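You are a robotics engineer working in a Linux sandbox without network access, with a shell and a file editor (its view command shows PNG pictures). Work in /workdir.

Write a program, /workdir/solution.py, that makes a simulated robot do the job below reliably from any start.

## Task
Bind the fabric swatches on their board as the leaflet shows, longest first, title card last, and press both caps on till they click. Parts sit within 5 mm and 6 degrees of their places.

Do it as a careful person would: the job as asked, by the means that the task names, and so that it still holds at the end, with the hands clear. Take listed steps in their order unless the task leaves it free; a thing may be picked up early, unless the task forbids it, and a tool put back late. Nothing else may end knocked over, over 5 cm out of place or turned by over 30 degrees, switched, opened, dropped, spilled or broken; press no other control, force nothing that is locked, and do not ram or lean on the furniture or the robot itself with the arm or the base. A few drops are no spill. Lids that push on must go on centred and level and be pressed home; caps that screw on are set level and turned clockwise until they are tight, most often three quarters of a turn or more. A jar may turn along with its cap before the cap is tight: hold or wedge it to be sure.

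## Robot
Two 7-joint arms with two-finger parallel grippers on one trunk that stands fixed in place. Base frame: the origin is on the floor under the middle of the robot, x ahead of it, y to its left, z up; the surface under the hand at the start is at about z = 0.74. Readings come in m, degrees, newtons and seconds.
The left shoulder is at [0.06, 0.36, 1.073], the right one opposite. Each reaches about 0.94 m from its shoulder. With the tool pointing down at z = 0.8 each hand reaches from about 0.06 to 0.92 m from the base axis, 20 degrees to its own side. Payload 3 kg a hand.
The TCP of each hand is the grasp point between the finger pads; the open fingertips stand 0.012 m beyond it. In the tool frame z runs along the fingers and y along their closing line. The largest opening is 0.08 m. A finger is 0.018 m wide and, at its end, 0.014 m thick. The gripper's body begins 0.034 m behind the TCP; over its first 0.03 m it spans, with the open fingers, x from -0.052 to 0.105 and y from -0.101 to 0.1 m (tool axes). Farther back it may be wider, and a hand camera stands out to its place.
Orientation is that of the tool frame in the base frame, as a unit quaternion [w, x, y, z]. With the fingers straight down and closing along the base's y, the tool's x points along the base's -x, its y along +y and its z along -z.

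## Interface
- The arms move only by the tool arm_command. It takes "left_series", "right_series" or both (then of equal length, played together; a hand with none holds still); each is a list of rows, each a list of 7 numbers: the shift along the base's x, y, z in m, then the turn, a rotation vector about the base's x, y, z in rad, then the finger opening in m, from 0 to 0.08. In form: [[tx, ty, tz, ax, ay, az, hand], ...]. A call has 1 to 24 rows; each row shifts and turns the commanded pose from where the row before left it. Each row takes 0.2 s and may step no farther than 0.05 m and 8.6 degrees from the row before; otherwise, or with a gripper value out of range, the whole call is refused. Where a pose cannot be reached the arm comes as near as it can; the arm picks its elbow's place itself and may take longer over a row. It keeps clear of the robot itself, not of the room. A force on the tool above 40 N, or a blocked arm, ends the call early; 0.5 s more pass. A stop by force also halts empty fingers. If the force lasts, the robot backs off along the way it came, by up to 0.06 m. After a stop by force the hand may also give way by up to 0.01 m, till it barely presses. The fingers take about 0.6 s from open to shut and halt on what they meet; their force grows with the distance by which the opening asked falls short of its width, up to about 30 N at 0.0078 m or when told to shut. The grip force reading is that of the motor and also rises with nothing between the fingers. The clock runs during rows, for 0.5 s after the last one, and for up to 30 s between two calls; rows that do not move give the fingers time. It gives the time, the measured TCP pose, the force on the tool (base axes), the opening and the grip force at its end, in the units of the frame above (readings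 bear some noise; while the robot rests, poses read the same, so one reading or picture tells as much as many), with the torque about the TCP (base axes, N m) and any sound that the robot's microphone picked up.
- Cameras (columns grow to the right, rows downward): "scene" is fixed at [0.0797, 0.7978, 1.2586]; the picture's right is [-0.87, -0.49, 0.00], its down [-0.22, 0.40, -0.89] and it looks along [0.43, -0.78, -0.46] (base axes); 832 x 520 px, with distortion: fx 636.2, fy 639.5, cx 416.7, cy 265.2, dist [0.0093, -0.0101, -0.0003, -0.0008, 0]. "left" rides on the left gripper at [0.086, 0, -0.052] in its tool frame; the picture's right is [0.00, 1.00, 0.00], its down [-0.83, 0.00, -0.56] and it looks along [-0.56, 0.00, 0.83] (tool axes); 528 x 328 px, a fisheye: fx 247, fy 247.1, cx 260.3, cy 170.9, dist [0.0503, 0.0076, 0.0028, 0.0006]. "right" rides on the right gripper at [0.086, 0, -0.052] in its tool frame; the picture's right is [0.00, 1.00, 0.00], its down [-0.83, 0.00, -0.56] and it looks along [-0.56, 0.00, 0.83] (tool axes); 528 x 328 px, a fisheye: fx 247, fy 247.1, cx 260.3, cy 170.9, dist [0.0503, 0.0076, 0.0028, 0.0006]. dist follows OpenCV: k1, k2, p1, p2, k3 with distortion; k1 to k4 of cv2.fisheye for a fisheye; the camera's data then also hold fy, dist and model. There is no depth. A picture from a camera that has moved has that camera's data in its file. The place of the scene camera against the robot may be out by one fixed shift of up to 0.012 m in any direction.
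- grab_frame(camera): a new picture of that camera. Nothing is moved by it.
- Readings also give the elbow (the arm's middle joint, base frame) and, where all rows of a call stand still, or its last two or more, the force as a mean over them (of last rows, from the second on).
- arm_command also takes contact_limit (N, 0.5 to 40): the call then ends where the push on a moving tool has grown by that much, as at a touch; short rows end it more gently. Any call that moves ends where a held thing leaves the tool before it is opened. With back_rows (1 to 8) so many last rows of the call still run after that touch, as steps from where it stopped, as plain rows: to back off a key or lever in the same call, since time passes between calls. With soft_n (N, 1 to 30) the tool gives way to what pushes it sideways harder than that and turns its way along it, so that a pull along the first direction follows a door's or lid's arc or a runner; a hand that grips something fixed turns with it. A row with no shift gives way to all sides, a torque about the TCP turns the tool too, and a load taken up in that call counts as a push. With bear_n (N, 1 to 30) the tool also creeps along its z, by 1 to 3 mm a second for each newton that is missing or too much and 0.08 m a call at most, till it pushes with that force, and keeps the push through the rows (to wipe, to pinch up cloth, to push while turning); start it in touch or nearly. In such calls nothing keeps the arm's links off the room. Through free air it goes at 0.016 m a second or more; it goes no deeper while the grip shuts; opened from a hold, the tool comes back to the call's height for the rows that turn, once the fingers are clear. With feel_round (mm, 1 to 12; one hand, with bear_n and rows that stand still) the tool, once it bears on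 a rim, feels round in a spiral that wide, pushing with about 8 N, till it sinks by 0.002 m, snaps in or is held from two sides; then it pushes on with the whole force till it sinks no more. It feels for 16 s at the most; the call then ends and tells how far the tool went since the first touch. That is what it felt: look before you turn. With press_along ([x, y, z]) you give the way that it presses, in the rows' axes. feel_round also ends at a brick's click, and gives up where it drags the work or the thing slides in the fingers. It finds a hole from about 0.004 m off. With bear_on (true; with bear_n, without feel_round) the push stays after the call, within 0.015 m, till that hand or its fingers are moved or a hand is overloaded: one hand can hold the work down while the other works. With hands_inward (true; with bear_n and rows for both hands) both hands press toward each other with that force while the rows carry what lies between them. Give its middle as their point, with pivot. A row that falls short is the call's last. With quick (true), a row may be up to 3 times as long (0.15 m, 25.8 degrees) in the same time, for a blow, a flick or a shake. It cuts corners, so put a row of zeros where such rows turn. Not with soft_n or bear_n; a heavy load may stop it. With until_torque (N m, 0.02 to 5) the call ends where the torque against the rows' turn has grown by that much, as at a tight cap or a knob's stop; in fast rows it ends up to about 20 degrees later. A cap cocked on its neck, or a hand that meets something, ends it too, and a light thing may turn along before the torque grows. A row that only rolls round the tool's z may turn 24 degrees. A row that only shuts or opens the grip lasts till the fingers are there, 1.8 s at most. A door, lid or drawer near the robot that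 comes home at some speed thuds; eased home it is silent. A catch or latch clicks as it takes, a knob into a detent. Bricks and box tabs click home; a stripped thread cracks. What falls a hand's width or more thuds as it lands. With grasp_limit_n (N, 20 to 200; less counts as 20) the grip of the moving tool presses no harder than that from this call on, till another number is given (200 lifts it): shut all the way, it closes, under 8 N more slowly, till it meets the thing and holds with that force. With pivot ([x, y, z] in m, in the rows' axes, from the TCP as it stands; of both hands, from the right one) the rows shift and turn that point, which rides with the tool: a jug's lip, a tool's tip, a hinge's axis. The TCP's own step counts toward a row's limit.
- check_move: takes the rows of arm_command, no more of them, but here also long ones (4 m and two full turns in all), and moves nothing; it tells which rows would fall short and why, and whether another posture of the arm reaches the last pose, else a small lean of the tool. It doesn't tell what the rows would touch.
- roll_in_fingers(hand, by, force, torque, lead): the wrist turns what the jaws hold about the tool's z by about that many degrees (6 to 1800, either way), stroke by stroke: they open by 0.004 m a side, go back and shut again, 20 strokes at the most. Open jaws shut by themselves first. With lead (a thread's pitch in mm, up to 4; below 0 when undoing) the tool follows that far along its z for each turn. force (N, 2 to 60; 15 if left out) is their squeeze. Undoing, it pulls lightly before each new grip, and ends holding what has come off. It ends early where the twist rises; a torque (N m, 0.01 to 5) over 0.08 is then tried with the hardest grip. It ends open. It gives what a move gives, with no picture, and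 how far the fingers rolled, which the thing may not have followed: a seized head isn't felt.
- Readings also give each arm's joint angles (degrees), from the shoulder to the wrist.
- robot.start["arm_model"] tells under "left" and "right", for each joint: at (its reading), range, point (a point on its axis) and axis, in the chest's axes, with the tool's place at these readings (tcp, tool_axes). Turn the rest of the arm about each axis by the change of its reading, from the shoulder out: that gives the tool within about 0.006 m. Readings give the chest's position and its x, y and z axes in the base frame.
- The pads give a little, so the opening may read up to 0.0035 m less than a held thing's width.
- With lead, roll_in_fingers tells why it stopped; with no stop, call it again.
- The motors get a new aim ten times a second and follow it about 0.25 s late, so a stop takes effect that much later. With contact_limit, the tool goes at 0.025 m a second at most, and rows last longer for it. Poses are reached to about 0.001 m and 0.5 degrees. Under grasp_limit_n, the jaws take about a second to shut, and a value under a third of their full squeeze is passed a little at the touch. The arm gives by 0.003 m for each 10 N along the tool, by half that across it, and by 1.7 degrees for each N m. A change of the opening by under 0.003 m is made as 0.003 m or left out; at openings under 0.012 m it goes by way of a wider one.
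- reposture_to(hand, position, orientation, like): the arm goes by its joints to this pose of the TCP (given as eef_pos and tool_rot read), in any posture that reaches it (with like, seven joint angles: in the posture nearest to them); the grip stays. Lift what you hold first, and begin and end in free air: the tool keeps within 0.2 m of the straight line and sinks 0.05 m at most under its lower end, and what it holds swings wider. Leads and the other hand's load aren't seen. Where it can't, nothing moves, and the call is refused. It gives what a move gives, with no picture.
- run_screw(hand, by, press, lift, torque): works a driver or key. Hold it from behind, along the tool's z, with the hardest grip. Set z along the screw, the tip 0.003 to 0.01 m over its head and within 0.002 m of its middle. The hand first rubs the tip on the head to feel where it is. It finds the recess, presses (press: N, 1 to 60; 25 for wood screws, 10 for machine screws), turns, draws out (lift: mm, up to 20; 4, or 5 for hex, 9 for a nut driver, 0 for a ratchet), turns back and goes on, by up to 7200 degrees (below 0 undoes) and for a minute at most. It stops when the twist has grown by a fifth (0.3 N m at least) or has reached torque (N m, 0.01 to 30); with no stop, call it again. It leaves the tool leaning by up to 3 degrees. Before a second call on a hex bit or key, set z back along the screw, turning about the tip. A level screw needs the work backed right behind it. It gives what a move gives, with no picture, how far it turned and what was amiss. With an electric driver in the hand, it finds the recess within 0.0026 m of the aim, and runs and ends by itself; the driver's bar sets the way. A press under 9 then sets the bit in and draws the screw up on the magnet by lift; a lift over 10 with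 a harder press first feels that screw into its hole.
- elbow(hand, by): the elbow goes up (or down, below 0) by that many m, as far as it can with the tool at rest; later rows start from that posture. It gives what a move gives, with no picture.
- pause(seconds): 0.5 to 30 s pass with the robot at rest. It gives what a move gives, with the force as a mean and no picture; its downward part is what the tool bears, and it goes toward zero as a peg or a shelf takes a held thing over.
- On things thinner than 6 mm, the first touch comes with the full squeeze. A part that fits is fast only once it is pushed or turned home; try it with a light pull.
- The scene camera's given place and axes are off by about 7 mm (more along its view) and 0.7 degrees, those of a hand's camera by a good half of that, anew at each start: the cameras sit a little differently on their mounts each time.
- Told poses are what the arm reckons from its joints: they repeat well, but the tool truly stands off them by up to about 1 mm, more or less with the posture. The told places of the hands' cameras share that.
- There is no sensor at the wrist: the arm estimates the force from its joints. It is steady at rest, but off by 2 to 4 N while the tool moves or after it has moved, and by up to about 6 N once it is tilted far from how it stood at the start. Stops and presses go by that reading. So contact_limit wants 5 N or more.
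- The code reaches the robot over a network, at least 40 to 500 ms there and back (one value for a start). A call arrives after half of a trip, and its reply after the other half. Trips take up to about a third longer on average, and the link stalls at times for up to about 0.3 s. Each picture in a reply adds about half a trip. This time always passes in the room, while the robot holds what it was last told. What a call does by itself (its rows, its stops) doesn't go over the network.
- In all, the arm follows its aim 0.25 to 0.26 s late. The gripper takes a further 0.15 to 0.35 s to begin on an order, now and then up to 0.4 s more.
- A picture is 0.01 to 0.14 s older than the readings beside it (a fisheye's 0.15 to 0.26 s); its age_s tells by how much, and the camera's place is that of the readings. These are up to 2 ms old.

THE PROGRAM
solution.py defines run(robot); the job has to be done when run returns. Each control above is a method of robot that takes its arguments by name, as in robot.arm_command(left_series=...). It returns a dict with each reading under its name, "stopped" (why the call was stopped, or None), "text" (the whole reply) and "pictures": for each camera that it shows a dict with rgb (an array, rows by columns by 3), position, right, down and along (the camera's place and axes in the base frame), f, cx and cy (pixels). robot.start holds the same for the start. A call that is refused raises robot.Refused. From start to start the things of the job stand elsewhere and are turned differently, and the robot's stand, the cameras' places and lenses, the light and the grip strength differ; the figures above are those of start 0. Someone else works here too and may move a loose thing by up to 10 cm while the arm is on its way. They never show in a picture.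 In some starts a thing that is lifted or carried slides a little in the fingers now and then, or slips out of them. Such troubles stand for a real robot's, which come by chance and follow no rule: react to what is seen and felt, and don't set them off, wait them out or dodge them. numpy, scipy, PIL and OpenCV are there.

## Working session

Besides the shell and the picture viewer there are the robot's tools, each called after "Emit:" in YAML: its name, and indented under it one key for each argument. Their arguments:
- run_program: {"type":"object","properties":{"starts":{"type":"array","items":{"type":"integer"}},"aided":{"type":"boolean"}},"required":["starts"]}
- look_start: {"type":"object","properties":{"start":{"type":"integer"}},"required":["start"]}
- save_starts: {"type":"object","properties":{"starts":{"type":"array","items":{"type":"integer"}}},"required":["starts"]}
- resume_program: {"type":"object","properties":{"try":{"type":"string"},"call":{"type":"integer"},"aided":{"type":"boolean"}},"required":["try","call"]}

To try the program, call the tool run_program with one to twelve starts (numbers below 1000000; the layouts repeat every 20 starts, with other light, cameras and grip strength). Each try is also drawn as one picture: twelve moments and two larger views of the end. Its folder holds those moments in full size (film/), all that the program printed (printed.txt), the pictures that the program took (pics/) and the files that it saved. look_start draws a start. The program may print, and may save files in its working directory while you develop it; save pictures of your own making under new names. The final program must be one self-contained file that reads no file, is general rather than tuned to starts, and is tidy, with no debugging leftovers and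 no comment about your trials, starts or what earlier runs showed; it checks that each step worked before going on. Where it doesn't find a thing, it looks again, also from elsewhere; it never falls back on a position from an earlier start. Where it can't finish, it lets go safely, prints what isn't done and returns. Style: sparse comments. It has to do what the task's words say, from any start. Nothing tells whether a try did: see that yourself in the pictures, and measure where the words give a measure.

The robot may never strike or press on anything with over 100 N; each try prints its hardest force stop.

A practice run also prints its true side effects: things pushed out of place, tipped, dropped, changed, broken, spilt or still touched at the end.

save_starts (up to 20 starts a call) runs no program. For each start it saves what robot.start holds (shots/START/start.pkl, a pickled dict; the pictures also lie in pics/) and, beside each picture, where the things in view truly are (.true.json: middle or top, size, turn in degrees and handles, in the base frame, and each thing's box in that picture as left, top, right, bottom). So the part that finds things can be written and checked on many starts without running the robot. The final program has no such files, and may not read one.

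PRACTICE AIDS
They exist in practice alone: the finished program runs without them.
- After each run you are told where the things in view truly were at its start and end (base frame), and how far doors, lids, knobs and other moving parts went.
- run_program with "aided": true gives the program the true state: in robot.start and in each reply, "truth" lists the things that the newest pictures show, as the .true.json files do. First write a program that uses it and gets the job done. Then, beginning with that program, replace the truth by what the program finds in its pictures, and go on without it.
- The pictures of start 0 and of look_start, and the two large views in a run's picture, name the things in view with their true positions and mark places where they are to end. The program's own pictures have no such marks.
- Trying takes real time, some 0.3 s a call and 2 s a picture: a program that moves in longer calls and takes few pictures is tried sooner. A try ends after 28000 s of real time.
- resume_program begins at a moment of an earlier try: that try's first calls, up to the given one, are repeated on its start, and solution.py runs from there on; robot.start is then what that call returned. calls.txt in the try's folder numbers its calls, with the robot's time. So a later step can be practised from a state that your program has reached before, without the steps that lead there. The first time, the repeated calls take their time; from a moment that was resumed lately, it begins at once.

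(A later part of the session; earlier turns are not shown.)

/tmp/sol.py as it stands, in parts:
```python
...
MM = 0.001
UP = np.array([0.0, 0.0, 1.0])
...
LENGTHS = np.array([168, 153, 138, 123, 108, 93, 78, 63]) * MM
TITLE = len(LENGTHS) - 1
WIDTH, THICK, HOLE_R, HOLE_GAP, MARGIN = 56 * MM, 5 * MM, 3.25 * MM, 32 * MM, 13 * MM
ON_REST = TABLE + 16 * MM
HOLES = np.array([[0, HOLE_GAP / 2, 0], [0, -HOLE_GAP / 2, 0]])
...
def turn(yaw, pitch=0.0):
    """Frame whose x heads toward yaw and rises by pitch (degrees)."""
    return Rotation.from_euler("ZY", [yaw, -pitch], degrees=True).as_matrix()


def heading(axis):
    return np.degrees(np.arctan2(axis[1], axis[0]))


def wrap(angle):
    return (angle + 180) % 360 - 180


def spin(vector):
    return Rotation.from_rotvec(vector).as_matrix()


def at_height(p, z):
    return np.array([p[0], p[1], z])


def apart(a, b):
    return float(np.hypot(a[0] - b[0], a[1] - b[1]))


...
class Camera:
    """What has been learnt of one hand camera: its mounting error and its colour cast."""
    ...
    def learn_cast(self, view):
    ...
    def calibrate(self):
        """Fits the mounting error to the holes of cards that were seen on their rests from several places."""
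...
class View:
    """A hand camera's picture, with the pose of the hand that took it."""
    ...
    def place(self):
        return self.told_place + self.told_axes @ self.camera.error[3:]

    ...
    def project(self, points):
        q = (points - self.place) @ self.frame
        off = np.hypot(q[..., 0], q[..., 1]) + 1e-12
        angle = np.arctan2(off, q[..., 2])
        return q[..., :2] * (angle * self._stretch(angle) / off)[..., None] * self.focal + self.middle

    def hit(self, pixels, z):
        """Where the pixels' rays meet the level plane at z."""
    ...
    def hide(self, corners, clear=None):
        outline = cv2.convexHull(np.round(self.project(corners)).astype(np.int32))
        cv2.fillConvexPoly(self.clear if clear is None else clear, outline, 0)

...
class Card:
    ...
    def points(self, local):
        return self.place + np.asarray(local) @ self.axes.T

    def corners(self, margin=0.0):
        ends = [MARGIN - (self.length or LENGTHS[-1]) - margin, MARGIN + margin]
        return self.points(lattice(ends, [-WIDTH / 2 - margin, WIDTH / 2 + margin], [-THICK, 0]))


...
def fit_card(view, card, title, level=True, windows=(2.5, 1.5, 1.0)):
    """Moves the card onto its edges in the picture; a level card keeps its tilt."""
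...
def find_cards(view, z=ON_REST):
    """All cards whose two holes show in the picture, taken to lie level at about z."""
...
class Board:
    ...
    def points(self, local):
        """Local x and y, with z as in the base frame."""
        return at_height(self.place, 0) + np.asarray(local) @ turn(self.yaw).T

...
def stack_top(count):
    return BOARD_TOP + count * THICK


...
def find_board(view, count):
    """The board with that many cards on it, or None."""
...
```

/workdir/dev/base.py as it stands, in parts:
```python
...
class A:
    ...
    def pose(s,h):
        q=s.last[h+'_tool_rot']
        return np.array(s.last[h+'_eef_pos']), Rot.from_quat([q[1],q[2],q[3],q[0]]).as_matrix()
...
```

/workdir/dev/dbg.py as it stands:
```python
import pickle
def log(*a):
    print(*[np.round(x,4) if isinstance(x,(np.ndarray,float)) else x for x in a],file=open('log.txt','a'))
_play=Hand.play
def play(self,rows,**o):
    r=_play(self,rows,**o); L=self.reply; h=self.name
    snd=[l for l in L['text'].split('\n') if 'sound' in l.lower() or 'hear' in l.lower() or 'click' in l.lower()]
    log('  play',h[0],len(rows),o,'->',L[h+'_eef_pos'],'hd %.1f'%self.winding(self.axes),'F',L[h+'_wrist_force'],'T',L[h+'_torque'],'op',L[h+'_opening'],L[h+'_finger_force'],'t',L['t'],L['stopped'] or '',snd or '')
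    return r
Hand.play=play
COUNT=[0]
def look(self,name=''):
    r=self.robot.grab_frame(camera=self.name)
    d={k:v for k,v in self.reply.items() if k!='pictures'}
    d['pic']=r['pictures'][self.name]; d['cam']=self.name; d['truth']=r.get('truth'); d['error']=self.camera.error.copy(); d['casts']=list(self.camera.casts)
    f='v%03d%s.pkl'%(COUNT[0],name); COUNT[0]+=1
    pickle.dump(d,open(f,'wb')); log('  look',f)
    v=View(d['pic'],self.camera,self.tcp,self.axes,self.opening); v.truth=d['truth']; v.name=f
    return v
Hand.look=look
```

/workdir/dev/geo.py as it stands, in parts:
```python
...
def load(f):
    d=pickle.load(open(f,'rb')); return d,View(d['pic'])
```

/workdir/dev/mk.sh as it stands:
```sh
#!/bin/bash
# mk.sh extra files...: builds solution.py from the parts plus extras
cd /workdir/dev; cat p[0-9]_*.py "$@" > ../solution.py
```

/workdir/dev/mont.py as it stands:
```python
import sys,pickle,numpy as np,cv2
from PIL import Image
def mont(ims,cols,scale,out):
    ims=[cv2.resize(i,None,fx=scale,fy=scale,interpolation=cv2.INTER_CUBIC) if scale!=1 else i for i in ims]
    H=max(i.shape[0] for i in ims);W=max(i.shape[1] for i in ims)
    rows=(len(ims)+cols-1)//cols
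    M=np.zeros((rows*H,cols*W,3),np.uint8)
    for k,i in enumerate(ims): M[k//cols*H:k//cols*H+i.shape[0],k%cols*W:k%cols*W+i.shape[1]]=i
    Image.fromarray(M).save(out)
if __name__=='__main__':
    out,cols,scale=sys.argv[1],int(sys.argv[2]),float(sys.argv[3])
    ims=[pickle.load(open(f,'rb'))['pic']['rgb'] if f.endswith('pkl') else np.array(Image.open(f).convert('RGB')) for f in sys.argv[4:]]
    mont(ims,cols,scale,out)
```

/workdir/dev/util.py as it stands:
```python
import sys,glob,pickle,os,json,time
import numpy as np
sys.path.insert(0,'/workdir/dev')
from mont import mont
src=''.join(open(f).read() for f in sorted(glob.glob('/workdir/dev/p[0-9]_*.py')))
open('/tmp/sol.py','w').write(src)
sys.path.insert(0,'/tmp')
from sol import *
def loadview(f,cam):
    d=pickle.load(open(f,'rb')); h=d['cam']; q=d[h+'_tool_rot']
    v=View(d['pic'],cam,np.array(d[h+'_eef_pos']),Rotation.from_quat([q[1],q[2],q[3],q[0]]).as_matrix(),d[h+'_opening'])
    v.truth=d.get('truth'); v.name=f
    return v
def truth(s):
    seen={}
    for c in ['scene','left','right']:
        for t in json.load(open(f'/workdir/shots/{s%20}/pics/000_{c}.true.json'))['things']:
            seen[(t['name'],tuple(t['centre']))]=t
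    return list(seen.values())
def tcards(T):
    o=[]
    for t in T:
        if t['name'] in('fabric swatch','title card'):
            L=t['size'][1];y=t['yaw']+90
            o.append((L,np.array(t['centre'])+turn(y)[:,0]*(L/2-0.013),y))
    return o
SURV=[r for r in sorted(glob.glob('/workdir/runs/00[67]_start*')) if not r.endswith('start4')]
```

```bash
cd /workdir; cat > dev/p6_hand.py <<'E'
# ---------------------------------------------------------------- moving

def posture(yaw, lean):
    """Tool axes with the camera toward yaw and the fingers leaning that way by lean (degrees)."""
    return turn(yaw, lean) * [1, -1, -1]


def finger_depth(axes):
    """How far the fingertips stand below the TCP."""
    return 0.012 * -axes[2, 2] + 0.009 * abs(axes[2, 0]) + 0.03 * abs(axes[2, 1])


def clearance(pose, opening, points):
    """Least distance from the hand to the points; below 0 where they lie inside it."""
    local = (points - pose[0]) @ pose[1]
    local[:, 1] = abs(local[:, 1])
    half = opening / 2
    boxes = np.array([[[-0.010, half, -0.012], [0.010, half + 0.015, 0.012]],
                      [[-0.011, half + 0.003, -0.024], [0.011, half + 0.022, -0.012]],
                      [[-0.012, half + 0.006, -0.036], [0.012, half + 0.029, -0.024]],
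                      [[-0.023, -1, -0.06], [0.023, 0.103, -0.035]],
                      [[-0.053, -1, -0.12], [0.033, 0.02, -0.049]],
                      [[-0.033, -1, -0.12], [0.033, 0.103, -0.06]],
                      [[0.072, -1, -0.09], [0.113, 0.018, -0.049]]])
    out = np.maximum(boxes[:, :1] - local, local - boxes[:, 1:])
    return float(np.min(np.linalg.norm(np.maximum(out, 0), axis=2) + np.minimum(out.max(2), 0), initial=1.0))


class Hand:
    def __init__(self, robot, name):
        self.robot, self.name = robot, name
        self.side = 1 if name == "left" else -1
        self.shoulder = np.array(robot.start["chest position"]) + robot.start["arm_model"][name]["point"][0]
        self.camera = Camera()
        self.grip = 0.08
        self._read(robot.start)

    def _read(self, reply):
        w, x, y, z = reply[self.name + "_tool_rot"]
        self.tcp, self.axes = np.array(reply[self.name + "_eef_pos"]), Rotation.from_quat([x, y, z, w]).as_matrix()
        self.opening, self.reply = reply[self.name + "_opening"], reply

    def winding(self, axes):
        """The tool's heading, counted the way that this wrist can turn."""
        middle = 115 * self.side
        return middle + wrap(heading(axes[:, 1]) + 90 - middle)

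    def slack(self, pose):
        """Roughly how far the pose lies inside the arm's reach, a degree of wrist roll counting as 3 mm."""
        flange = pose[0] - 0.207 * pose[1][:, 2] - self.shoulder
        outward = flange - pose[1][:, 2] * (flange @ pose[1][:, 2])
        stretch = np.linalg.norm(flange - 0.088 * outward / np.linalg.norm(outward))
        roll = self.side * (self.winding(pose[1]) - heading(flange))
        return min(0.719 - stretch, (roll + 32) * 3 * MM, (295 - roll) * 3 * MM)

    def rows(self, start, goal, step=0.035, swing=8.0):
        (p, a), (q, b) = start, goal
        first, last = self.winding(a), self.winding(b)
        rest = Rotation.from_matrix(turn(-last) @ b @ a.T @ turn(first)).as_rotvec()
        angle = abs(last - first) + np.degrees(np.linalg.norm(rest))
        count = int(np.ceil(max(np.linalg.norm(q - p) / step, angle / swing, 1)))
        frames = [turn(first + t * (last - first)) @ spin(t * rest) @ turn(-first) for t in np.linspace(0, 1, count + 1)]
        return [[*(q - p) / count, *Rotation.from_matrix(new @ old.T).as_rotvec(), self.grip]
                for old, new in zip(frames, frames[1:])]

    def can_follow(self, poses):
        legs = zip([(self.tcp, self.axes)] + poses, poses)
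        rows = [row for start, goal in legs for row in self.rows(start, goal, 1.0, 60)]
        try:
            reply = self.robot.check_move(**{self.name + "_series": np.array(rows[:24], float).tolist()})
        except self.robot.Refused:
            return True
        return "fall short" not in reply["text"]

    def play(self, rows, **options):
        """Runs the rows; tells whether they ran to their end."""
        for i in range(0, len(rows), 24):
            series = {self.name + "_series": np.array(rows[i:i + 24], float).tolist()}
            self._read(self.robot.arm_command(**series, **options))
            if self.reply["stopped"]:
                return False
        return True

    def still(self, count):
        return [[0.0] * 6 + [self.grip]] * count

    def move(self, tcp, axes=None, step=0.035, **options):
        goal = np.array(tcp, float), self.axes if axes is None else axes
        done = self.play(self.rows((self.tcp, self.axes), goal, step) + self.still(1), **options)
        return done and np.linalg.norm(self.tcp - goal[0]) < 4 * MM

    def shift(self, by, step=0.035, **options):
        return self.move(self.tcp + by, step=step, **options)

    def travel(self, tcp, axes, height):
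        """Goes up to the height, across, and down to the pose."""
        height = max(height, tcp[2])
        poses = [(self.tcp, self.axes), (at_height(tcp, height), axes), (np.array(tcp, float), axes)]
        if self.tcp[2] < height - 3 * MM:
            poses.insert(1, (at_height(self.tcp, height), self.axes))
        rows = [row for start, goal in zip(poses, poses[1:]) for row in self.rows(start, goal) + self.still(1)]
        return self.play(rows) and np.linalg.norm(self.tcp - tcp) < 4 * MM

    def settle(self, tcp, axes, lever):
        """Corrects the pose until the point at lever (tool frame) stands where it should."""
        for gain in (1.0, 0.8, 0.6, 0.6, 0.5, 0.6, 0.5, 0.5):
            twist = Rotation.from_matrix(axes @ self.axes.T).as_rotvec()
            miss = tcp + axes @ lever - self.tcp - self.axes @ lever
            if np.hypot(*miss[:2]) < 0.3 * MM and abs(miss[2]) < 1.2 * MM and np.linalg.norm(twist) < 0.012:
                return True
            twist = twist * (np.linalg.norm(twist) > 0.006)
            by = (miss - np.cross(twist, self.axes @ lever)) * gain
            if not self.play(self.rows((self.tcp, self.axes), (self.tcp + by, spin(twist * gain) @ self.axes))):
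                return False
        return np.linalg.norm(miss) < 2 * MM

    def set_grip(self, opening, **options):
        self.grip = opening
        self.play(self.still(4), **options)

    def look(self):
        picture = self.robot.grab_frame(camera=self.name)["pictures"][self.name]
        return View(picture, self.camera, self.tcp, self.axes, self.opening)


E
cat > dev/x3.py <<'E'
def sight(view,groups):
    cards=find_cards(view)
    for c in cards:
        px=view.project(c.points(HOLES)); p=view.hit(px,ON_REST).mean(0); sg=0.25*c.grain
        for g in groups:
            if apart(p,g[0][0].hit(g[0][1],ON_REST).mean(0))<0.025: g.append((view,px,sg)); break
        else: groups.append([(view,px,sg)])
    return cards
def run(robot):
    H={n:Hand(robot,n) for n in ('left','right')}
    T=robot.start['truth']
    things={(t['name'],tuple(t['centre'])):t for t in T}.values()
    cards=sorted([t for t in things if t['name'] in('fabric swatch','title card')],key=lambda t:-t['size'][1])
    cs=[(at_height(t['centre'],ON_REST)+turn(t['yaw']+90)[:,0]*(t['size'][1]/2-MARGIN),t['yaw']+90) for t in cards]
    b=[t for t in things if t['name']=='swatch board'][0]
    by=b['yaw']+90; board=Board(at_height(b['centre'],0)+turn(by)[:,0]*0.0675,by)
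    for h in H.values():
        s=h.side; views=[]
        for y in (0.1,0.36):
            h.move([0.46,s*y,0.93],posture(180,0)); views.append(h.look()); h.camera.learn_cast(views[-1])
        c,y=min(cs,key=lambda c:apart(c[0],[0.6,s*0.25]))
        for yaw,lean,back,z in ((180,0,-0.03,0.83),(90*s,10,0.02,0.83),(0,25,0.07,0.86),(0,25,0.02,0.81)):
            h.move(at_height(c,z)-turn(y+yaw)[:,0]*back-[0.03*(yaw==90*s),0,0],posture(y+yaw,lean)); views.append(h.look())
        for it in range(2):
            h.camera.sightings=[]
            for v in views: sight(v,h.camera.sightings)
            h.camera.calibrate()
            log('CAL',np.degrees(h.camera.error[:3]),h.camera.error[3:]*1000,[len(g) for g in h.camera.sightings])
        h.travel([0.5,h.side*0.45,0.92],posture(0,25),0.9)
    last=None
    for k,(c,y) in enumerate(cs):
        h=H['left' if c[1]>0 else 'right']
        if last and last is not h: last.travel([0.5,last.side*0.45,0.92],posture(0,25),0.85)
        last=h
        h.grip=0.072
        h.travel(at_height(c-turn(y)[:,0]*0.035,0.80),posture(y,25),0.85); v=h.look('_above')
        card=min(find_cards(v),key=lambda q:apart(q.place,c)); card.length=LENGTHS[k]
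        log('CARD',k,(card.place-c)*1000,card.yaw-y,card.support)
        card.place[2]=ON_REST
        h.move(card.points([-0.035,0,0.004]),posture(card.yaw,25),contact_limit=8)
        h.set_grip(0.0,grasp_limit_n=20)
        rel=[(card.place-h.tcp)@h.axes,h.axes.T@card.axes]
        def inhand(v):
            q=Card(h.tcp+h.axes@rel[0],h.axes@rel[1],LENGTHS[k]); fit_card(v,q,k==TITLE,level=False)
            rel[:]=[(q.place-h.tcp)@h.axes,h.axes.T@q.axes]
            log('HELD',(rel[0]@posture(0,25).T)*1000,Rotation.from_matrix(posture(0,25)@rel[1]).as_rotvec(degrees=True),q.support)
            return q
        inhand(h.look('_shut'))
        h.travel(at_height(board.points([-0.07,0,0]),0.83),posture(board.yaw,25),0.83); v=h.look('_back')
        q=inhand(v); v.hide(q.corners(0.002))
        nb=find_board(v,k)
        log('BOARD',nb and ((nb.place-board.place)*1000,nb.yaw-board.yaw,nb.support,nb.match,nb.score,nb.extra*1000))
        board=nb or board
        ax=turn(board.yaw)@rel[1].T; tcp=board.place+UP*(THICK+0.003)-ax@rel[0]
        h.travel(tcp,ax,0.82); h.settle(tcp,ax,rel[0]); q=inhand(h.look('_over'))
        log('OVER',(q.place-board.place)*1000,q.yaw-board.yaw)
        z=stack_top(k)+finger_depth(ax)+0.001
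        ok=h.move(at_height(h.tcp,z),step=0.005,contact_limit=7); q=inhand(h.look('_down'))
        log('DOWN',ok,(q.place-board.place)*1000)
        if not ok: return
        h.set_grip(0.068)
        h.move(at_height(h.tcp,0.825)); v=h.look('_after')
        q=Card(at_height(board.place,stack_top(k+1)),turn(board.yaw),LENGTHS[k]); fit_card(v,q,k==TITLE,level=False)
        log('AFTER',(q.place-at_height(board.place,stack_top(k+1)))*1000,q.yaw-board.yaw,q.tilt,q.support)
        log([(t['centre'],t['yaw'],t['tilt']) for t in v.truth if t['name'] in('fabric swatch','title card','swatch board') and abs(t['centre'][1]-board.place[1])<0.05][-2:])
    last.travel([0.5,last.side*0.45,0.92],posture(0,25),0.85)
E
dev/mk.sh dbg.py x3.py
```

```text
(no output)
```

Emit:
run_program:
  starts: [1]
  aided: true

```text
start 1: the program ran to its end; ended at 143 s after 106 calls; force stops 0; side effects: swatch yellow is still touched; picture: runs/010_start1/film.png
truly, at the start (base frame, m): swatch board middle [0.677, 0.0, 0.771], turned -90.0 degrees; fabric swatch middle [0.58, -0.214, 0.753], turned -79.0 degrees; fabric swatch middle [0.591, 0.302, 0.753], turned -102.0 degrees; fabric swatch middle [0.554, 0.132, 0.753], turned -102.0 degrees; fabric swatch middle [0.614, -0.384, 0.753], turned -79.0 degrees; fabric swatch middle [0.609, 0.387, 0.753], turned -102.0 degrees; fabric swatch middle [0.563, -0.128, 0.753], turned -79.0 degrees; fabric swatch middle [0.572, 0.217, 0.753], turned -102.0 degrees; title card middle [0.597, -0.299, 0.753], turned -79.0 degrees; brass cap middle [0.514, -0.043, 0.748], turned -96.0 degrees; brass cap middle [0.537, -0.001, 0.748], turned -144.0 degrees; card rest middle [0.589, -0.256, 0.745], turned -79.0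 degrees; card rest middle [0.582, 0.26, 0.745], turned -102.0 degrees
truly, at the end (base frame, m): swatch board middle [0.678, 0.0, 0.771], turned -90.0 degrees; fabric swatch middle [0.674, -0.001, 0.754], turned -90.0 degrees; fabric swatch middle [0.681, -0.001, 0.759], turned -90.0 degrees; fabric swatch middle [0.689, 0.0, 0.764], turned -90.0 degrees; fabric swatch middle [0.695, -0.006, 0.801], turned -90.0 degrees; fabric swatch middle [0.609, 0.387, 0.753], turned -102.0 degrees; fabric swatch middle [0.563, -0.128, 0.753], turned -79.0 degrees; fabric swatch middle [0.572, 0.217, 0.753], turned -102.0 degrees; title card middle [0.597, -0.299, 0.753], turned -79.0 degrees; brass cap middle [0.514, -0.043, 0.748], turned -96.0 degrees; brass cap middle [0.537, -0.001, 0.748], turned -144.0 degrees; swatch leaflet middle [0.925, -0.029, 0.873], turned -81.0 degrees; card rest middle [0.582, 0.26, 0.745], turned -102.0 degrees; card rest middle [0.589, -0.256, 0.745], turned -79.0 degrees
```

```bash
cd /workdir; grep -v "^  " runs/010_start1/log.txt | cut -c1-200; grep stopped runs/010_start1/log.txt | cut -c1-250
```

```text
CAL [-0.3325  0.0835  0.1787] [-0.2257  0.3542  5.1351] [6, 4, 4, 3]
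CAL [-0.3345  0.0972  0.1845] [-0.2759  0.3326  5.121 ] [6, 4, 4, 3]
CAL [-0.1381  0.0492 -0.0991] [ 2.544  -0.5317 -7.5235] [5, 3, 3, 4]
CAL [-0.1739  0.0665 -0.0674] [ 2.5127 -0.6556 -7.6311] [5, 3, 5, 3]
CARD 0 [ 0.5147 -0.5717 -0.03  ] 0.2144 0.9833
HELD [34.8368 -0.3756 -2.461 ] [-1.1087 -0.277  -0.6715] 0.9809
HELD [34.9731 -0.0964 -1.3689] [-0.8895 -2.9958 -0.4559] 1.0
BOARD (array([ 1.10557041, -0.85451506,  0.        ]), np.float64(0.11942805128722522), 28.733388329511577, 0.84, 0.7370427846908569, array([-0.14210507, -0.05939917]))
HELD [34.7107  0.092  -1.4917] [-0.7987 -3.0845 -0.4487] 1.0
OVER [0.5692 0.2572 7.6394] 0.2121
HELD [34.5686  0.1986 -1.0961] [-1.3998 -2.6991 -0.459 ] 0.7891
DOWN True [ -0.1528   0.1558 -35.9563]
AFTER [-0.1176  0.2892  1.088 ] 0.34 0.245 0.8719
[([0.677, 0.0, 0.771], -90.0, 0), ([0.674, -0.001, 0.754], -89.0, 0)]
CARD 1 [-0.339   0.1872  0.8192] -0.3515 0.8831
HELD [34.9357 -0.187  -3.677 ] [-0.191  -0.3332  0.0086] 0.993
HELD [35.1838 -0.1482 -3.7192] [-0.5968  0.0555  0.0006] 0.9894
BOARD (array([-0.18055636,  0.46786293,  0.        ]), np.float64(-0.3648460489992611), 21.0, 0.8333333333333334, 0.792447566986084, array([-0.04286347,  0.13638694]))
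HELD [34.8391 -0.187  -3.7003] [-0.5766  0.0482 -0.0045] 0.944
OVER [-0.2744 -0.078   7.6088] 0.2277
HELD [35.3582  0.1111 -3.4779] [-1.2652  2.2664  0.3995] 0.8104
DOWN True [ -0.7558  -0.2039 -32.7649]
AFTER [-0.8203 -0.5331  0.8654] 0.1339 0.2691 0.8878
[([0.674, -0.001, 0.754], -90.0, 0), ([0.681, -0.001, 0.759], -90.0, 0)]
CARD 2 [ 0.2416 -0.1951  0.6383] -0.3272 0.8497
HELD [34.444   0.0776 -3.0009] [ 0.7909 -0.9103  0.2329] 0.9911
HELD [ 3.42667e+01 -1.47000e-02 -2.74650e+00] [ 0.9805 -0.5579  0.0506] 0.9912
BOARD (array([-0.55059964,  0.02227899,  0.        ]), np.float64(0.02730940674801402), 19.0, 0.8260869565217391, 0.878736138343811, array([-0.00143769,  0.03082121]))
HELD [34.7408  0.1058 -2.5926] [ 0.7926 -0.9732  0.2202] 0.9911
OVER [0.336  0.4063 8.0274] 0.2434
HELD [34.4735 -0.2979 -2.3661] [ 1.305  -0.1692  0.2494] 0.9356
DOWN True [  0.0699  -0.0928 -26.7369]
AFTER [ 0.1146 -0.0616  1.1393] 0.2759 0.6502 0.8647
[([0.681, -0.001, 0.759], -90.0, 0), ([0.689, 0.0, 0.764], -90.0, 0)]
CARD 3 [ 0.4129 -0.5478  0.4826] 0.0792 0.9666
HELD [34.4744  0.076  -4.2356] [-0.172   0.0831 -0.0258] 0.9436
HELD [34.4063  0.1496 -3.0361] [ 0.3503 -4.1006 -0.0684] 1.0
BOARD None
HELD [34.1528  0.1465 -3.092 ] [ 0.291  -4.1518 -0.0782] 1.0
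OVER [-2.3011 -6.1581  8.0531] 0.0683
HELD [ 3.36298e+01 -6.48000e-02  1.69000e-02] [ 0.6273 -9.2397 -0.2556] 0.9695
DOWN False [-2.5172 -6.1854  6.1909]
  play r 8 {'contact_limit': 7} -> [0.7088, -0.0065, 0.8104] hd 0.0 F [-1.8, -0.9, 1.9] T [0.04, -0.24, 0.17] op 0.0554 18.1 t 142.7 stopped in row 3 (right hand): the force on the tool changed by as much as was asked; the commanded pose now lies on 
```

```bash
cd /workdir/runs/010_start1; tail -22 log.txt | cut -c1-230; ls | tail -12; python3 - <<'E'
import sys; sys.path.insert(0,'/workdir/dev')
from util import *
fs=sorted(glob.glob('v0*.pkl'))[-9:]
print(fs)
mont([pickle.load(open(f,'rb'))['pic']['rgb'][:,100:430] for f in fs if 'shut' not in f][-8:],4,1.2,'/tmp/m.png')
E
```

```text
  look v031_shut.pkl
HELD [34.4744  0.076  -4.2356] [-0.172   0.0831 -0.0258] 0.9436
  play r 17 {} -> [0.6299, -0.3594, 0.8303] hd 10.7 F [-0.5, -1.5, 1.7] T [-0.01, 0.1, 0.11] op 0.0554 18.5 t 129.7  
  look v032_back.pkl
HELD [34.4063  0.1496 -3.0361] [ 0.3503 -4.1006 -0.0684] 1.0
BOARD None
  play r 14 {} -> [0.6317, -0.35, 0.8302] hd 10.7 F [0.7, 0.5, 0.4] T [-0.13, -0.03, 0.19] op 0.0554 19.1 t 130.5  
  play r 11 {} -> [0.6339, -0.3412, 0.8302] hd 10.6 F [-0.5, -2.5, 1.4] T [0.22, 0.03, 0.11] op 0.0554 18.4 t 131.3  
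  play r 8 {} -> [0.6365, -0.3318, 0.8306] hd 10.5 F [1.2, -0.1, -0.9] T [-0.17, 0.22, 0.01] op 0.0554 18.8 t 132.0  
  play r 6 {} -> [0.6385, -0.3208, 0.8312] hd 10.6 F [2.2, -1.4, 0.0] T [0.02, 0.19, 0.15] op 0.0554 18.3 t 132.8  
  play r 6 {} -> [0.6818, -0.1295, 0.8216] hd 4.0 F [0.2, -0.8, 1.1] T [0.12, -0.01, -0.02] op 0.0554 18.3 t 138.1  
  play r 2 {} -> [0.6971, -0.0654, 0.8186] hd 2.0 F [2.1, -0.1, 1.5] T [0.09, 0.26, 0.13] op 0.0554 18.7 t 139.0  
  play r 2 {} -> [0.7051, -0.0259, 0.8171] hd 0.7 F [-1.2, -2.9, 1.4] T [0.34, 0.08, 0.17] op 0.0554 18.8 t 140.0  
  play r 1 {} -> [0.7074, -0.0133, 0.8163] hd 0.4 F [1.0, -0.8, -0.2] T [0.21, 0.15, 0.06] op 0.0554 18.3 t 140.7  
  play r 1 {} -> [0.7087, -0.0066, 0.8154] hd -0.1 F [-0.5, -1.9, -0.9] T [0.15, -0.07, 0.07] op 0.0554 18.5 t 141.5  
  look v033_over.pkl
HELD [34.1528  0.1465 -3.092 ] [ 0.291  -4.1518 -0.0782] 1.0
OVER [-2.3011 -6.1581  8.0531] 0.0683
  play r 8 {'contact_limit': 7} -> [0.7088, -0.0065, 0.8104] hd 0.0 F [-1.8, -0.9, 1.9] T [0.04, -0.24, 0.17] op 0.0554 18.1 t 142.7 stopped in row 3 (right hand): the force on the tool changed by as much as was asked; the command
  look v034_down.pkl
HELD [ 3.36298e+01 -6.48000e-02  1.69000e-02] [ 0.6273 -9.2397 -0.2556] 0.9695
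DOWN False [-2.5172 -6.1854  6.1909]
v023_after.pkl
v024_above.pkl
v025_shut.pkl
v026_back.pkl
v027_over.pkl
v028_down.pkl
v029_after.pkl
v030_above.pkl
v031_shut.pkl
v032_back.pkl
v033_over.pkl
v034_down.pkl
['v026_back.pkl', 'v027_over.pkl', 'v028_down.pkl', 'v029_after.pkl', 'v030_above.pkl', 'v031_shut.pkl', 'v032_back.pkl', 'v033_over.pkl', 'v034_down.pkl']
```

View /tmp/m.png

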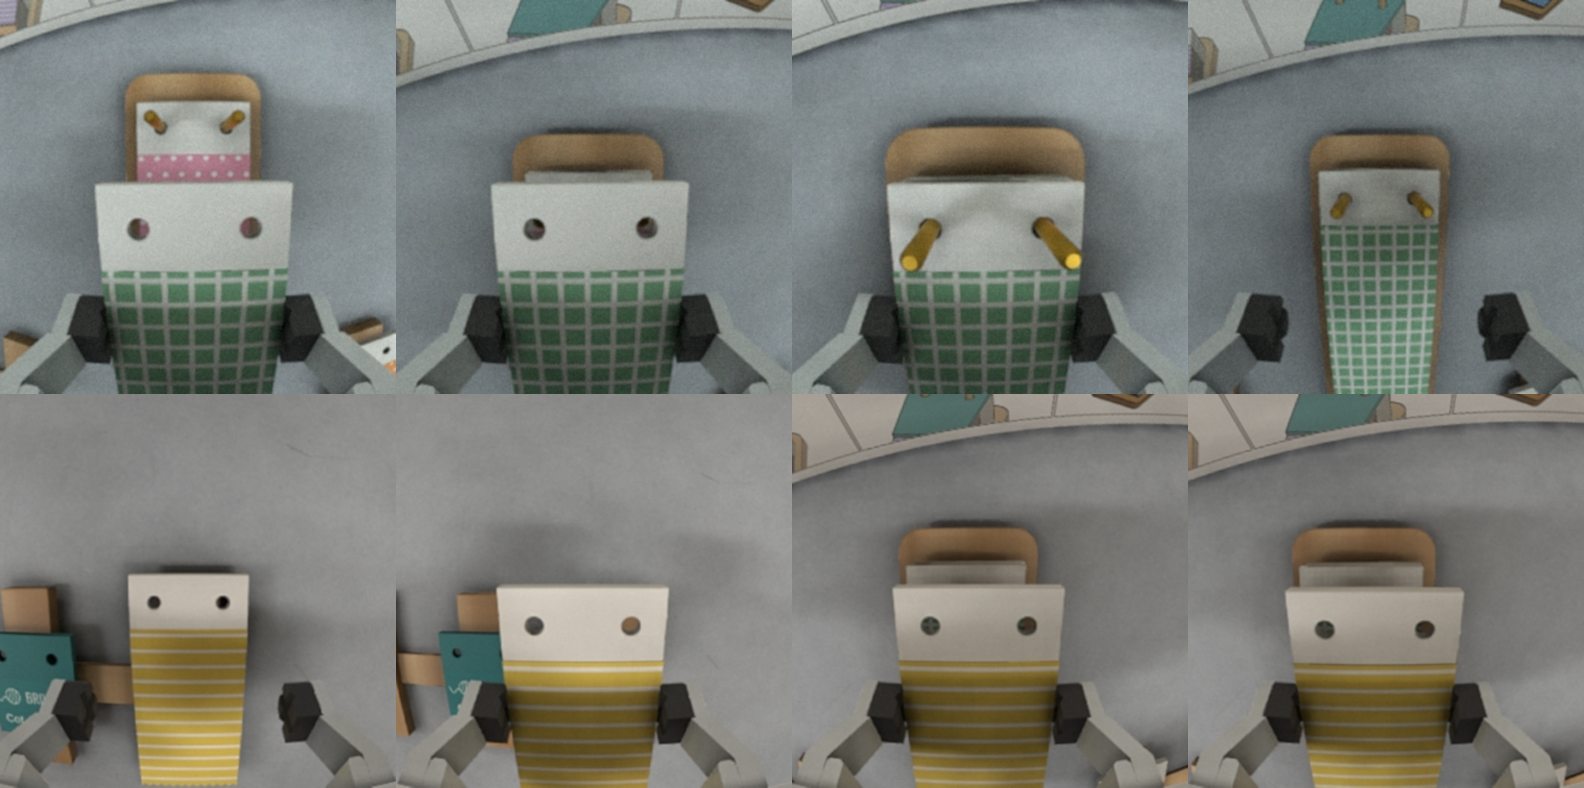

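```bash
cd /workdir/runs/010_start1; python3 - <<'E'
import pickle,glob
for f in ['v030_above.pkl','v032_back.pkl','v033_over.pkl']:
    d=pickle.load(open(f,'rb')); print(f,d['stopped'],d['right_joint angles'],d['right_elbow'],d['left_eef_pos'],d['left_elbow']); print(d['text'][:900] if '32' in f else d['text'][:300]); print()
E
tail -34 log.txt | head -14 | cut -c1-200
```

```text
v030_above.pkl None [161.2, -31.1, -164.6, 135.9, 2.3, -10.0, -200.7] [0.2861, -0.4142, 1.3021] [0.5003, 0.4498, 0.9202] [0.057, 0.5611, 1.3299]
t: 123.5
left_eef_pos: [0.5003, 0.4498, 0.9202]
left_tool_rot: [0.001, 0.976, 0.001, 0.219]
left_wrist_force: [-0.4, -1.9, 1.6]
left_torque: [0.18, 0.18, 0.21]
left_opening: 0.0677
left_finger_force: 0.1
left_joint angles: [-115.2, 35.2, 89.1, 152.6, -83.8, 21.6, -134.7]
left_elbow: [0.057, 0.5611, 

v032_back.pkl None [163.9, -26.3, -164.0, 137.1, 6.3, -7.1, -200.2] [0.269, -0.397, 1.321] [0.5005, 0.4494, 0.92] [0.057, 0.5611, 1.3299]
t: 129.7
left_eef_pos: [0.5005, 0.4494, 0.92]
left_tool_rot: [0.001, 0.976, 0.001, 0.219]
left_wrist_force: [-1.1, -2.0, 2.4]
left_torque: [0.19, 0.2, 0.18]
left_opening: 0.0677
left_finger_force: 0.0
left_joint angles: [-115.2, 35.2, 89.1, 152.6, -83.8, 21.6, -134.6]
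left_elbow: [0.057, 0.5611, 1.3299]
right_eef_pos: [0.6299, -0.3594, 0.8303]
right_tool_rot: [-0.023, 0.972, 0.09, 0.218]
right_wrist_force: [-0.5, -1.5, 1.7]
right_torque: [-0.01, 0.1, 0.11]
right_opening: 0.0554
right_finger_force: 18.5
right_joint angles: [163.9, -26.3, -164.0, 137.1, 6.3, -7.1, -200.2]
right_elbow: [0.269, -0.397, 1.321]
right hand out of reach, approached as far as the arm can: row 4 (row 4: joint 1, 3 at its end (1 is at the shoulder); short by 0.013 m and 1.0 degrees)
right joints allow a turn about the tool's z of: [340.0, -10.0]
chest position: [0.0, 0.0001, 1.0731]
chest axes: [[1.0, 0.0, 0.0], [0

v033_over.pkl None [160.3, -79.8, -108.5, 88.7, -100.3, 64.9, -106.5] [0.384, -0.3929, 1.1028] [0.5006, 0.4493, 0.92] [0.057, 0.5611, 1.33]
t: 141.5
left_eef_pos: [0.5006, 0.4493, 0.92]
left_tool_rot: [0.001, 0.976, 0.001, 0.219]
left_wrist_force: [0.4, 1.1, 0.5]
left_torque: [-0.17, 0.14, -0.06]
left_opening: 0.0677
left_finger_force: 0.0
left_joint angles: [-115.1, 35.2, 89.1, 152.6, -83.8, 21.6, -134.7]
left_elbow: [0.057, 0.5611, 1.

DOWN True [  0.0699  -0.0928 -26.7369]
  play l 4 {} -> [0.7105, 0.0, 0.7781] hd -0.2 F [0.2, -2.1, 3.4] T [0.17, 0.28, 0.06] op 0.0677 0.1 t 114.3  
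  play l 3 {} -> [0.7103, -0.0006, 0.8253] hd -0.2 F [1.1, 0.0, 2.1] T [-0.03, 0.26, -0.1] op 0.0677 0.1 t 115.4  
  look v029_after.pkl
AFTER [ 0.1146 -0.0616  1.1393] 0.2759 0.6502 0.8647
[([0.681, -0.001, 0.759], -90.0, 0), ([0.689, 0.0, 0.764], -90.0, 0)]
  play l 22 {} -> [0.5, 0.4503, 0.9202] hd 0.1 F [-0.8, -0.9, 2.1] T [0.05, 0.21, 0.1] op 0.0677 0.1 t 120.5  
  play r 9 {} -> [0.6275, -0.3817, 0.7998] hd 11.1 F [-1.2, -0.1, 1.3] T [-0.05, -0.09, 0.18] op 0.0724 0.0 t 123.5  
  look v030_above.pkl
CARD 3 [ 0.4129 -0.5478  0.4826] 0.0792 0.9666
  play r 3 {'contact_limit': 8} -> [0.6277, -0.3818, 0.7601] hd 11.1 F [0.8, -0.7, 0.8] T [0.18, 0.16, 0.09] op 0.0724 0.1 t 126.1  
  play r 4 {'grasp_limit_n': 20} -> [0.6277, -0.3819, 0.7602] hd 11.1 F [0.9, -0.8, 0.9] T [0.18, 0.16, 0.09] op 0.0554 18.4 t 128.3  
  look v031_shut.pkl
HELD [34.4744  0.076  -4.2356] [-0.172   0.0831 -0.0258] 0.9436
```

```bash
cd /workdir/runs/010_start1; python3 - <<'E'
import pickle,glob
for f in sorted(glob.glob('v0*.pkl')):
    if any(k in f for k in('shut','over','down')): continue
    d=pickle.load(open(f,'rb')); h=d['cam']; o='left' if h=='right' else 'right'
    print(f[:10].ljust(10),h[0],[round(x,2) for x in d[h+'_eef_pos']],[round(x) for x in d[h+'_joint angles']],[round(x,2) for x in d[h+'_elbow']],'| other',[round(x) for x in d[o+'_joint angles']])
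for r in ['006_start1','006_start0']:
  for h in('left','right'):
    for i in range(5):
        d=pickle.load(open(f'../{r}/{h}{i}.pkl','rb')); print(r,h[0],[round(x,2) for x in d[h+'_eef_pos']],[round(x) for x in d[h+'_joint angles']])
  break
E
```

```text
v000.pkl   l [0.46, 0.1, 0.93] [24, 1, 9, 141, 0, 38, 33] [0.13, 0.31, 1.39] | other [2, -21, 5, 155, 3, 46, 6]
v001.pkl   l [0.46, 0.36, 0.93] [8, -11, -8, 155, -3, 36, 2] [0.08, 0.37, 1.4] | other [2, -21, 5, 155, 3, 46, 6]
v002.pkl   l [0.57, 0.22, 0.83] [16, 21, 0, 132, 1, 28, 3] [0.24, 0.31, 1.34] | other [2, -21, 5, 155, 3, 46, 6]
v003.pkl   l [0.56, 0.19, 0.83] [11, 22, 9, 129, -25, 32, -62] [0.25, 0.31, 1.34] | other [2, -21, 5, 155, 3, 46, 6]
v004.pkl   l [0.53, 0.23, 0.86] [7, 15, -2, 140, -93, -4, -94] [0.22, 0.34, 1.36] | other [2, -21, 5, 155, 3, 46, 6]
v005.pkl   l [0.58, 0.22, 0.81] [7, 28, -2, 126, -103, -4, -83] [0.28, 0.34, 1.31] | other [2, -21, 5, 155, 3, 46, 6]
v006.pkl   r [0.46, -0.1, 0.93] [12, 1, 21, 141, -1, 38, 34] [0.14, -0.31, 1.39] | other [-116, 23, 90, 154, -73, 11, -140]
v007.pkl   r [0.46, -0.36, 0.93] [-2, -11, 2, 155, 1, 36, -1] [0.08, -0.36, 1.4] | other [-116, 23, 90, 154, -73, 11, -140]
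v008.pkl   r [0.59, -0.3, 0.83] [2, 21, 4, 131, -3, 28, -2] [0.25, -0.35, 1.34] | other [-116, 23, 90, 154, -73, 11, -140]
v009.pkl   r [0.58, -0.28, 0.83] [-4, 22, 13, 130, -29, 31, -67] [0.25, -0.35, 1.34] | other [-116, 23, 90, 154, -73, 11, -140]
v010.pkl   r [0.55, -0.31, 0.86] [-10, 16, 2, 141, -87, -7, -110] [0.22, -0.38, 1.35] | other [-116, 23, 90, 154, -73, 11, -140]
v011.pkl   r [0.6, -0.3, 0.81] [-11, 29, 6, 126, -102, -5, -95] [0.28, -0.39, 1.31] | other [-116, 23, 90, 154, -73, 11, -140]
v012_above r [0.61, -0.21, 0.8] [22, 31, -11, 133, -27, -10, -149] [0.28, -0.29, 1.3] | other [-116, 23, 90, 154, -73, 11, -140]
v014_back. r [0.67, 0.0, 0.83] [46, 42, -16, 104, -14, 15, -131] [0.27, -0.18, 1.25] | other [-116, 23, 90, 154, -73, 11, -140]
v017_after r [0.71, -0.0, 0.82] [37, 46, -9, 95, -11, 20, -139] [0.29, -0.2, 1.23] | other [-116, 23, 90, 154, -73, 11, -140]
v018_above l [0.62, 0.3, 0.8] [-53, 48, 50, 126, -102, 22, -114] [0.27, 0.54, 1.25] | other [38, -7, -48, 161, 19, -1, -209]
v020_back. l [0.67, -0.0, 0.83] [-14, 60, 55, 97, -89, 49, -97] [0.36, 0.36, 1.19] | other [38, -7, -48, 161, 19, -1, -209]
v023_after l [0.71, 0.0, 0.83] [-11, 63, 53, 90, -87, 49, -102] [0.37, 0.35, 1.17] | other [38, -7, -48, 161, 19, -1, -209]
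v024_above l [0.57, 0.13, 0.8] [-36, 49, 55, 126, -105, 34, -95] [0.32, 0.47, 1.24] | other [38, -7, -48, 161, 19, -1, -209]
v026_back. l [0.68, 0.0, 0.83] [-14, 60, 55, 97, -89, 49, -97] [0.36, 0.37, 1.19] | other [38, -7, -48, 161, 19, -1, -209]
v029_after l [0.71, -0.0, 0.83] [-12, 64, 55, 90, -87, 49, -103] [0.37, 0.36, 1.17] | other [38, -7, -48, 161, 19, -1, -209]
v030_above r [0.63, -0.38, 0.8] [161, -31, -165, 136, 2, -10, -201] [0.29, -0.41, 1.3] | other [-115, 35, 89, 153, -84, 22, -135]
v032_back. r [0.63, -0.36, 0.83] [164, -26, -164, 137, 6, -7, -200] [0.27, -0.4, 1.32] | other [-115, 35, 89, 153, -84, 22, -135]
006_start1 l [0.5, 0.09, 0.93] [23, 6, 8, 134, -1, 40, 33]
006_start1 l [0.5, 0.36, 0.93] [7, -5, -7, 148, -1, 37, 1]
006_start1 l [0.68, 0.36, 0.9] [-9, 22, 4, 130, -31, -2, -154]
006_start1 l [0.68, 0.2, 0.88] [26, 26, -15, 125, -30, 0, -137]
006_start1 l [0.68, 0.04, 0.9] [42, 32, -17, 111, -27, 13, -125]
006_start1 r [0.5, -0.09, 0.93] [14, 7, 18, 133, -3, 40, 34]
006_start1 r [0.5, -0.36, 0.93] [-2, -5, 2, 148, 0, 37, 0]
006_start1 r [0.68, -0.36, 0.9] [-13, 22, 8, 129, -37, -1, -150]
006_start1 r [0.68, -0.2, 0.88] [21, 26, -11, 123, -41, 2, -127]
006_start1 r [0.68, -0.04, 0.9] [33, 31, -7, 110, -39, 16, -117]
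```

```bash
cd /workdir/runs/008_start1; python3 - <<'E'
import sys; sys.path.insert(0,'/workdir/dev')
from util import *
cams={}
for h,f in(('left','v018_above.pkl'),('right','v012_above.pkl')):
    d=pickle.load(open('../010_start1/'+f,'rb')); c=Camera(); c.error=d['error']; c.gain=np.exp(np.median(d['casts'],0)).astype(np.float32); cams[h]=c
k=-1
for f in sorted(glob.glob('v0*.pkl')):
    h=pickle.load(open(f,'rb'))['cam']; v=loadview(f,cams[h])
    if 'above' in f: k+=1; print(); print(k,h,end=' ')
    if not any(s in f for s in('shut','lift','back')): continue
    ax=v.axes@posture(0,25).T
    c=Card(v.tcp+ax@np.array([0.035,0,-0.003]),ax,LENGTHS[k])
    fit_card(v,c,k==7,level=False)
    print(f[5:9],np.round((c.place-v.tcp)@ax*1000,1),np.round(Rotation.from_matrix(ax.T@c.axes).as_rotvec(degrees=True),1),round(c.support,2),end=' | ')
a=pickle.load(open('v007_after.pkl','rb'))['pic']['rgb'][215:310,130:200]
b=pickle.load(open('../003_start4/a3.pkl','rb'))['pic']['rgb'][225:320,110:180]
c=pickle.load(open('v002_lift.pkl','rb'))['pic']['rgb'][215:310,140:210]
g=lambda x:(255*(x/255.)**0.5).astype(np.uint8)
mont([g(a),g(b),g(c)],3,7,'/tmp/m.png')
E
```

```text
0 right shut [36.1  0.4 -2. ] [ 0.2 -0.1  0.4] 0.97 | lift [35.8  0.5 -2.5] [ 0.1 -0.   0.4] 0.99 | back [35.8  0.3 -2.1] [ 0.1 -0.1  0.4] 0.99 | 
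1 left shut [34.4 -0.1 -2.6] [ 0.7 -2.5  0.1] 0.92 | lift [34.6 -0.2 -2.7] [ 0.3 -0.2 -0. ] 0.99 | back [34.7 -0.  -2.7] [ 0.4 -0.1  0.2] 0.96 | 
2 left shut [34.9 -0.3 -3. ] [ 0.2  0.5 -0.4] 0.99 | lift [35.  -0.4 -3. ] [ 0.   0.3 -0.3] 0.99 | back [35.  -0.5 -2.7] [-0.1  0.1 -0.4] 0.99 | 
3 right shut [34.6  0.3 -2.6] [ 0.1 -0.2  0.3] 0.98 | lift [34.7 -0.2 -2.3] [ 0.4 -0.1  0.3] 0.98 | back [34.3 -0.  -2.4] [ 0.7 -0.2  0.2] 0.99 | 
4 left shut [34.8 -0.5 -3. ] [ 0.6 -0.6 -0.2] 0.99 | lift [34.8 -0.7 -3. ] [ 0.6 -0.1 -0.4] 0.99 | back [35.  -0.2 -2.7] [ 0.6 -0.  -0.3] 0.98 | 
5 right shut [35.1 -0.2 -2.7] [0.6 0.3 0.1] 1.0 | lift [35.4  0.2 -2.6] [0.8 0.2 0.1] 0.99 | back [35.  -0.1 -2.6] [ 1.1 -0.   0.1] 0.99 | 
6 left shut [35.  -0.4 -2.9] [-0.6 -0.4 -0.6] 0.99 | lift [34.8 -0.2 -3. ] [-1.2 -0.4 -0.4] 0.98 | back [35.  -0.2 -2.7] [-0.8  0.3 -0.4] 0.94 | 
7 right shut [35.  -0.2 -2.8] [ 0.7  0.5 -0.2] 1.0 | lift [34.9 -0.1 -2.6] [-0.4  0.1 -0.1] 0.95 | back [35.1  0.2 -5.6] [0.5 3.  0.1] 1.0 | 
```

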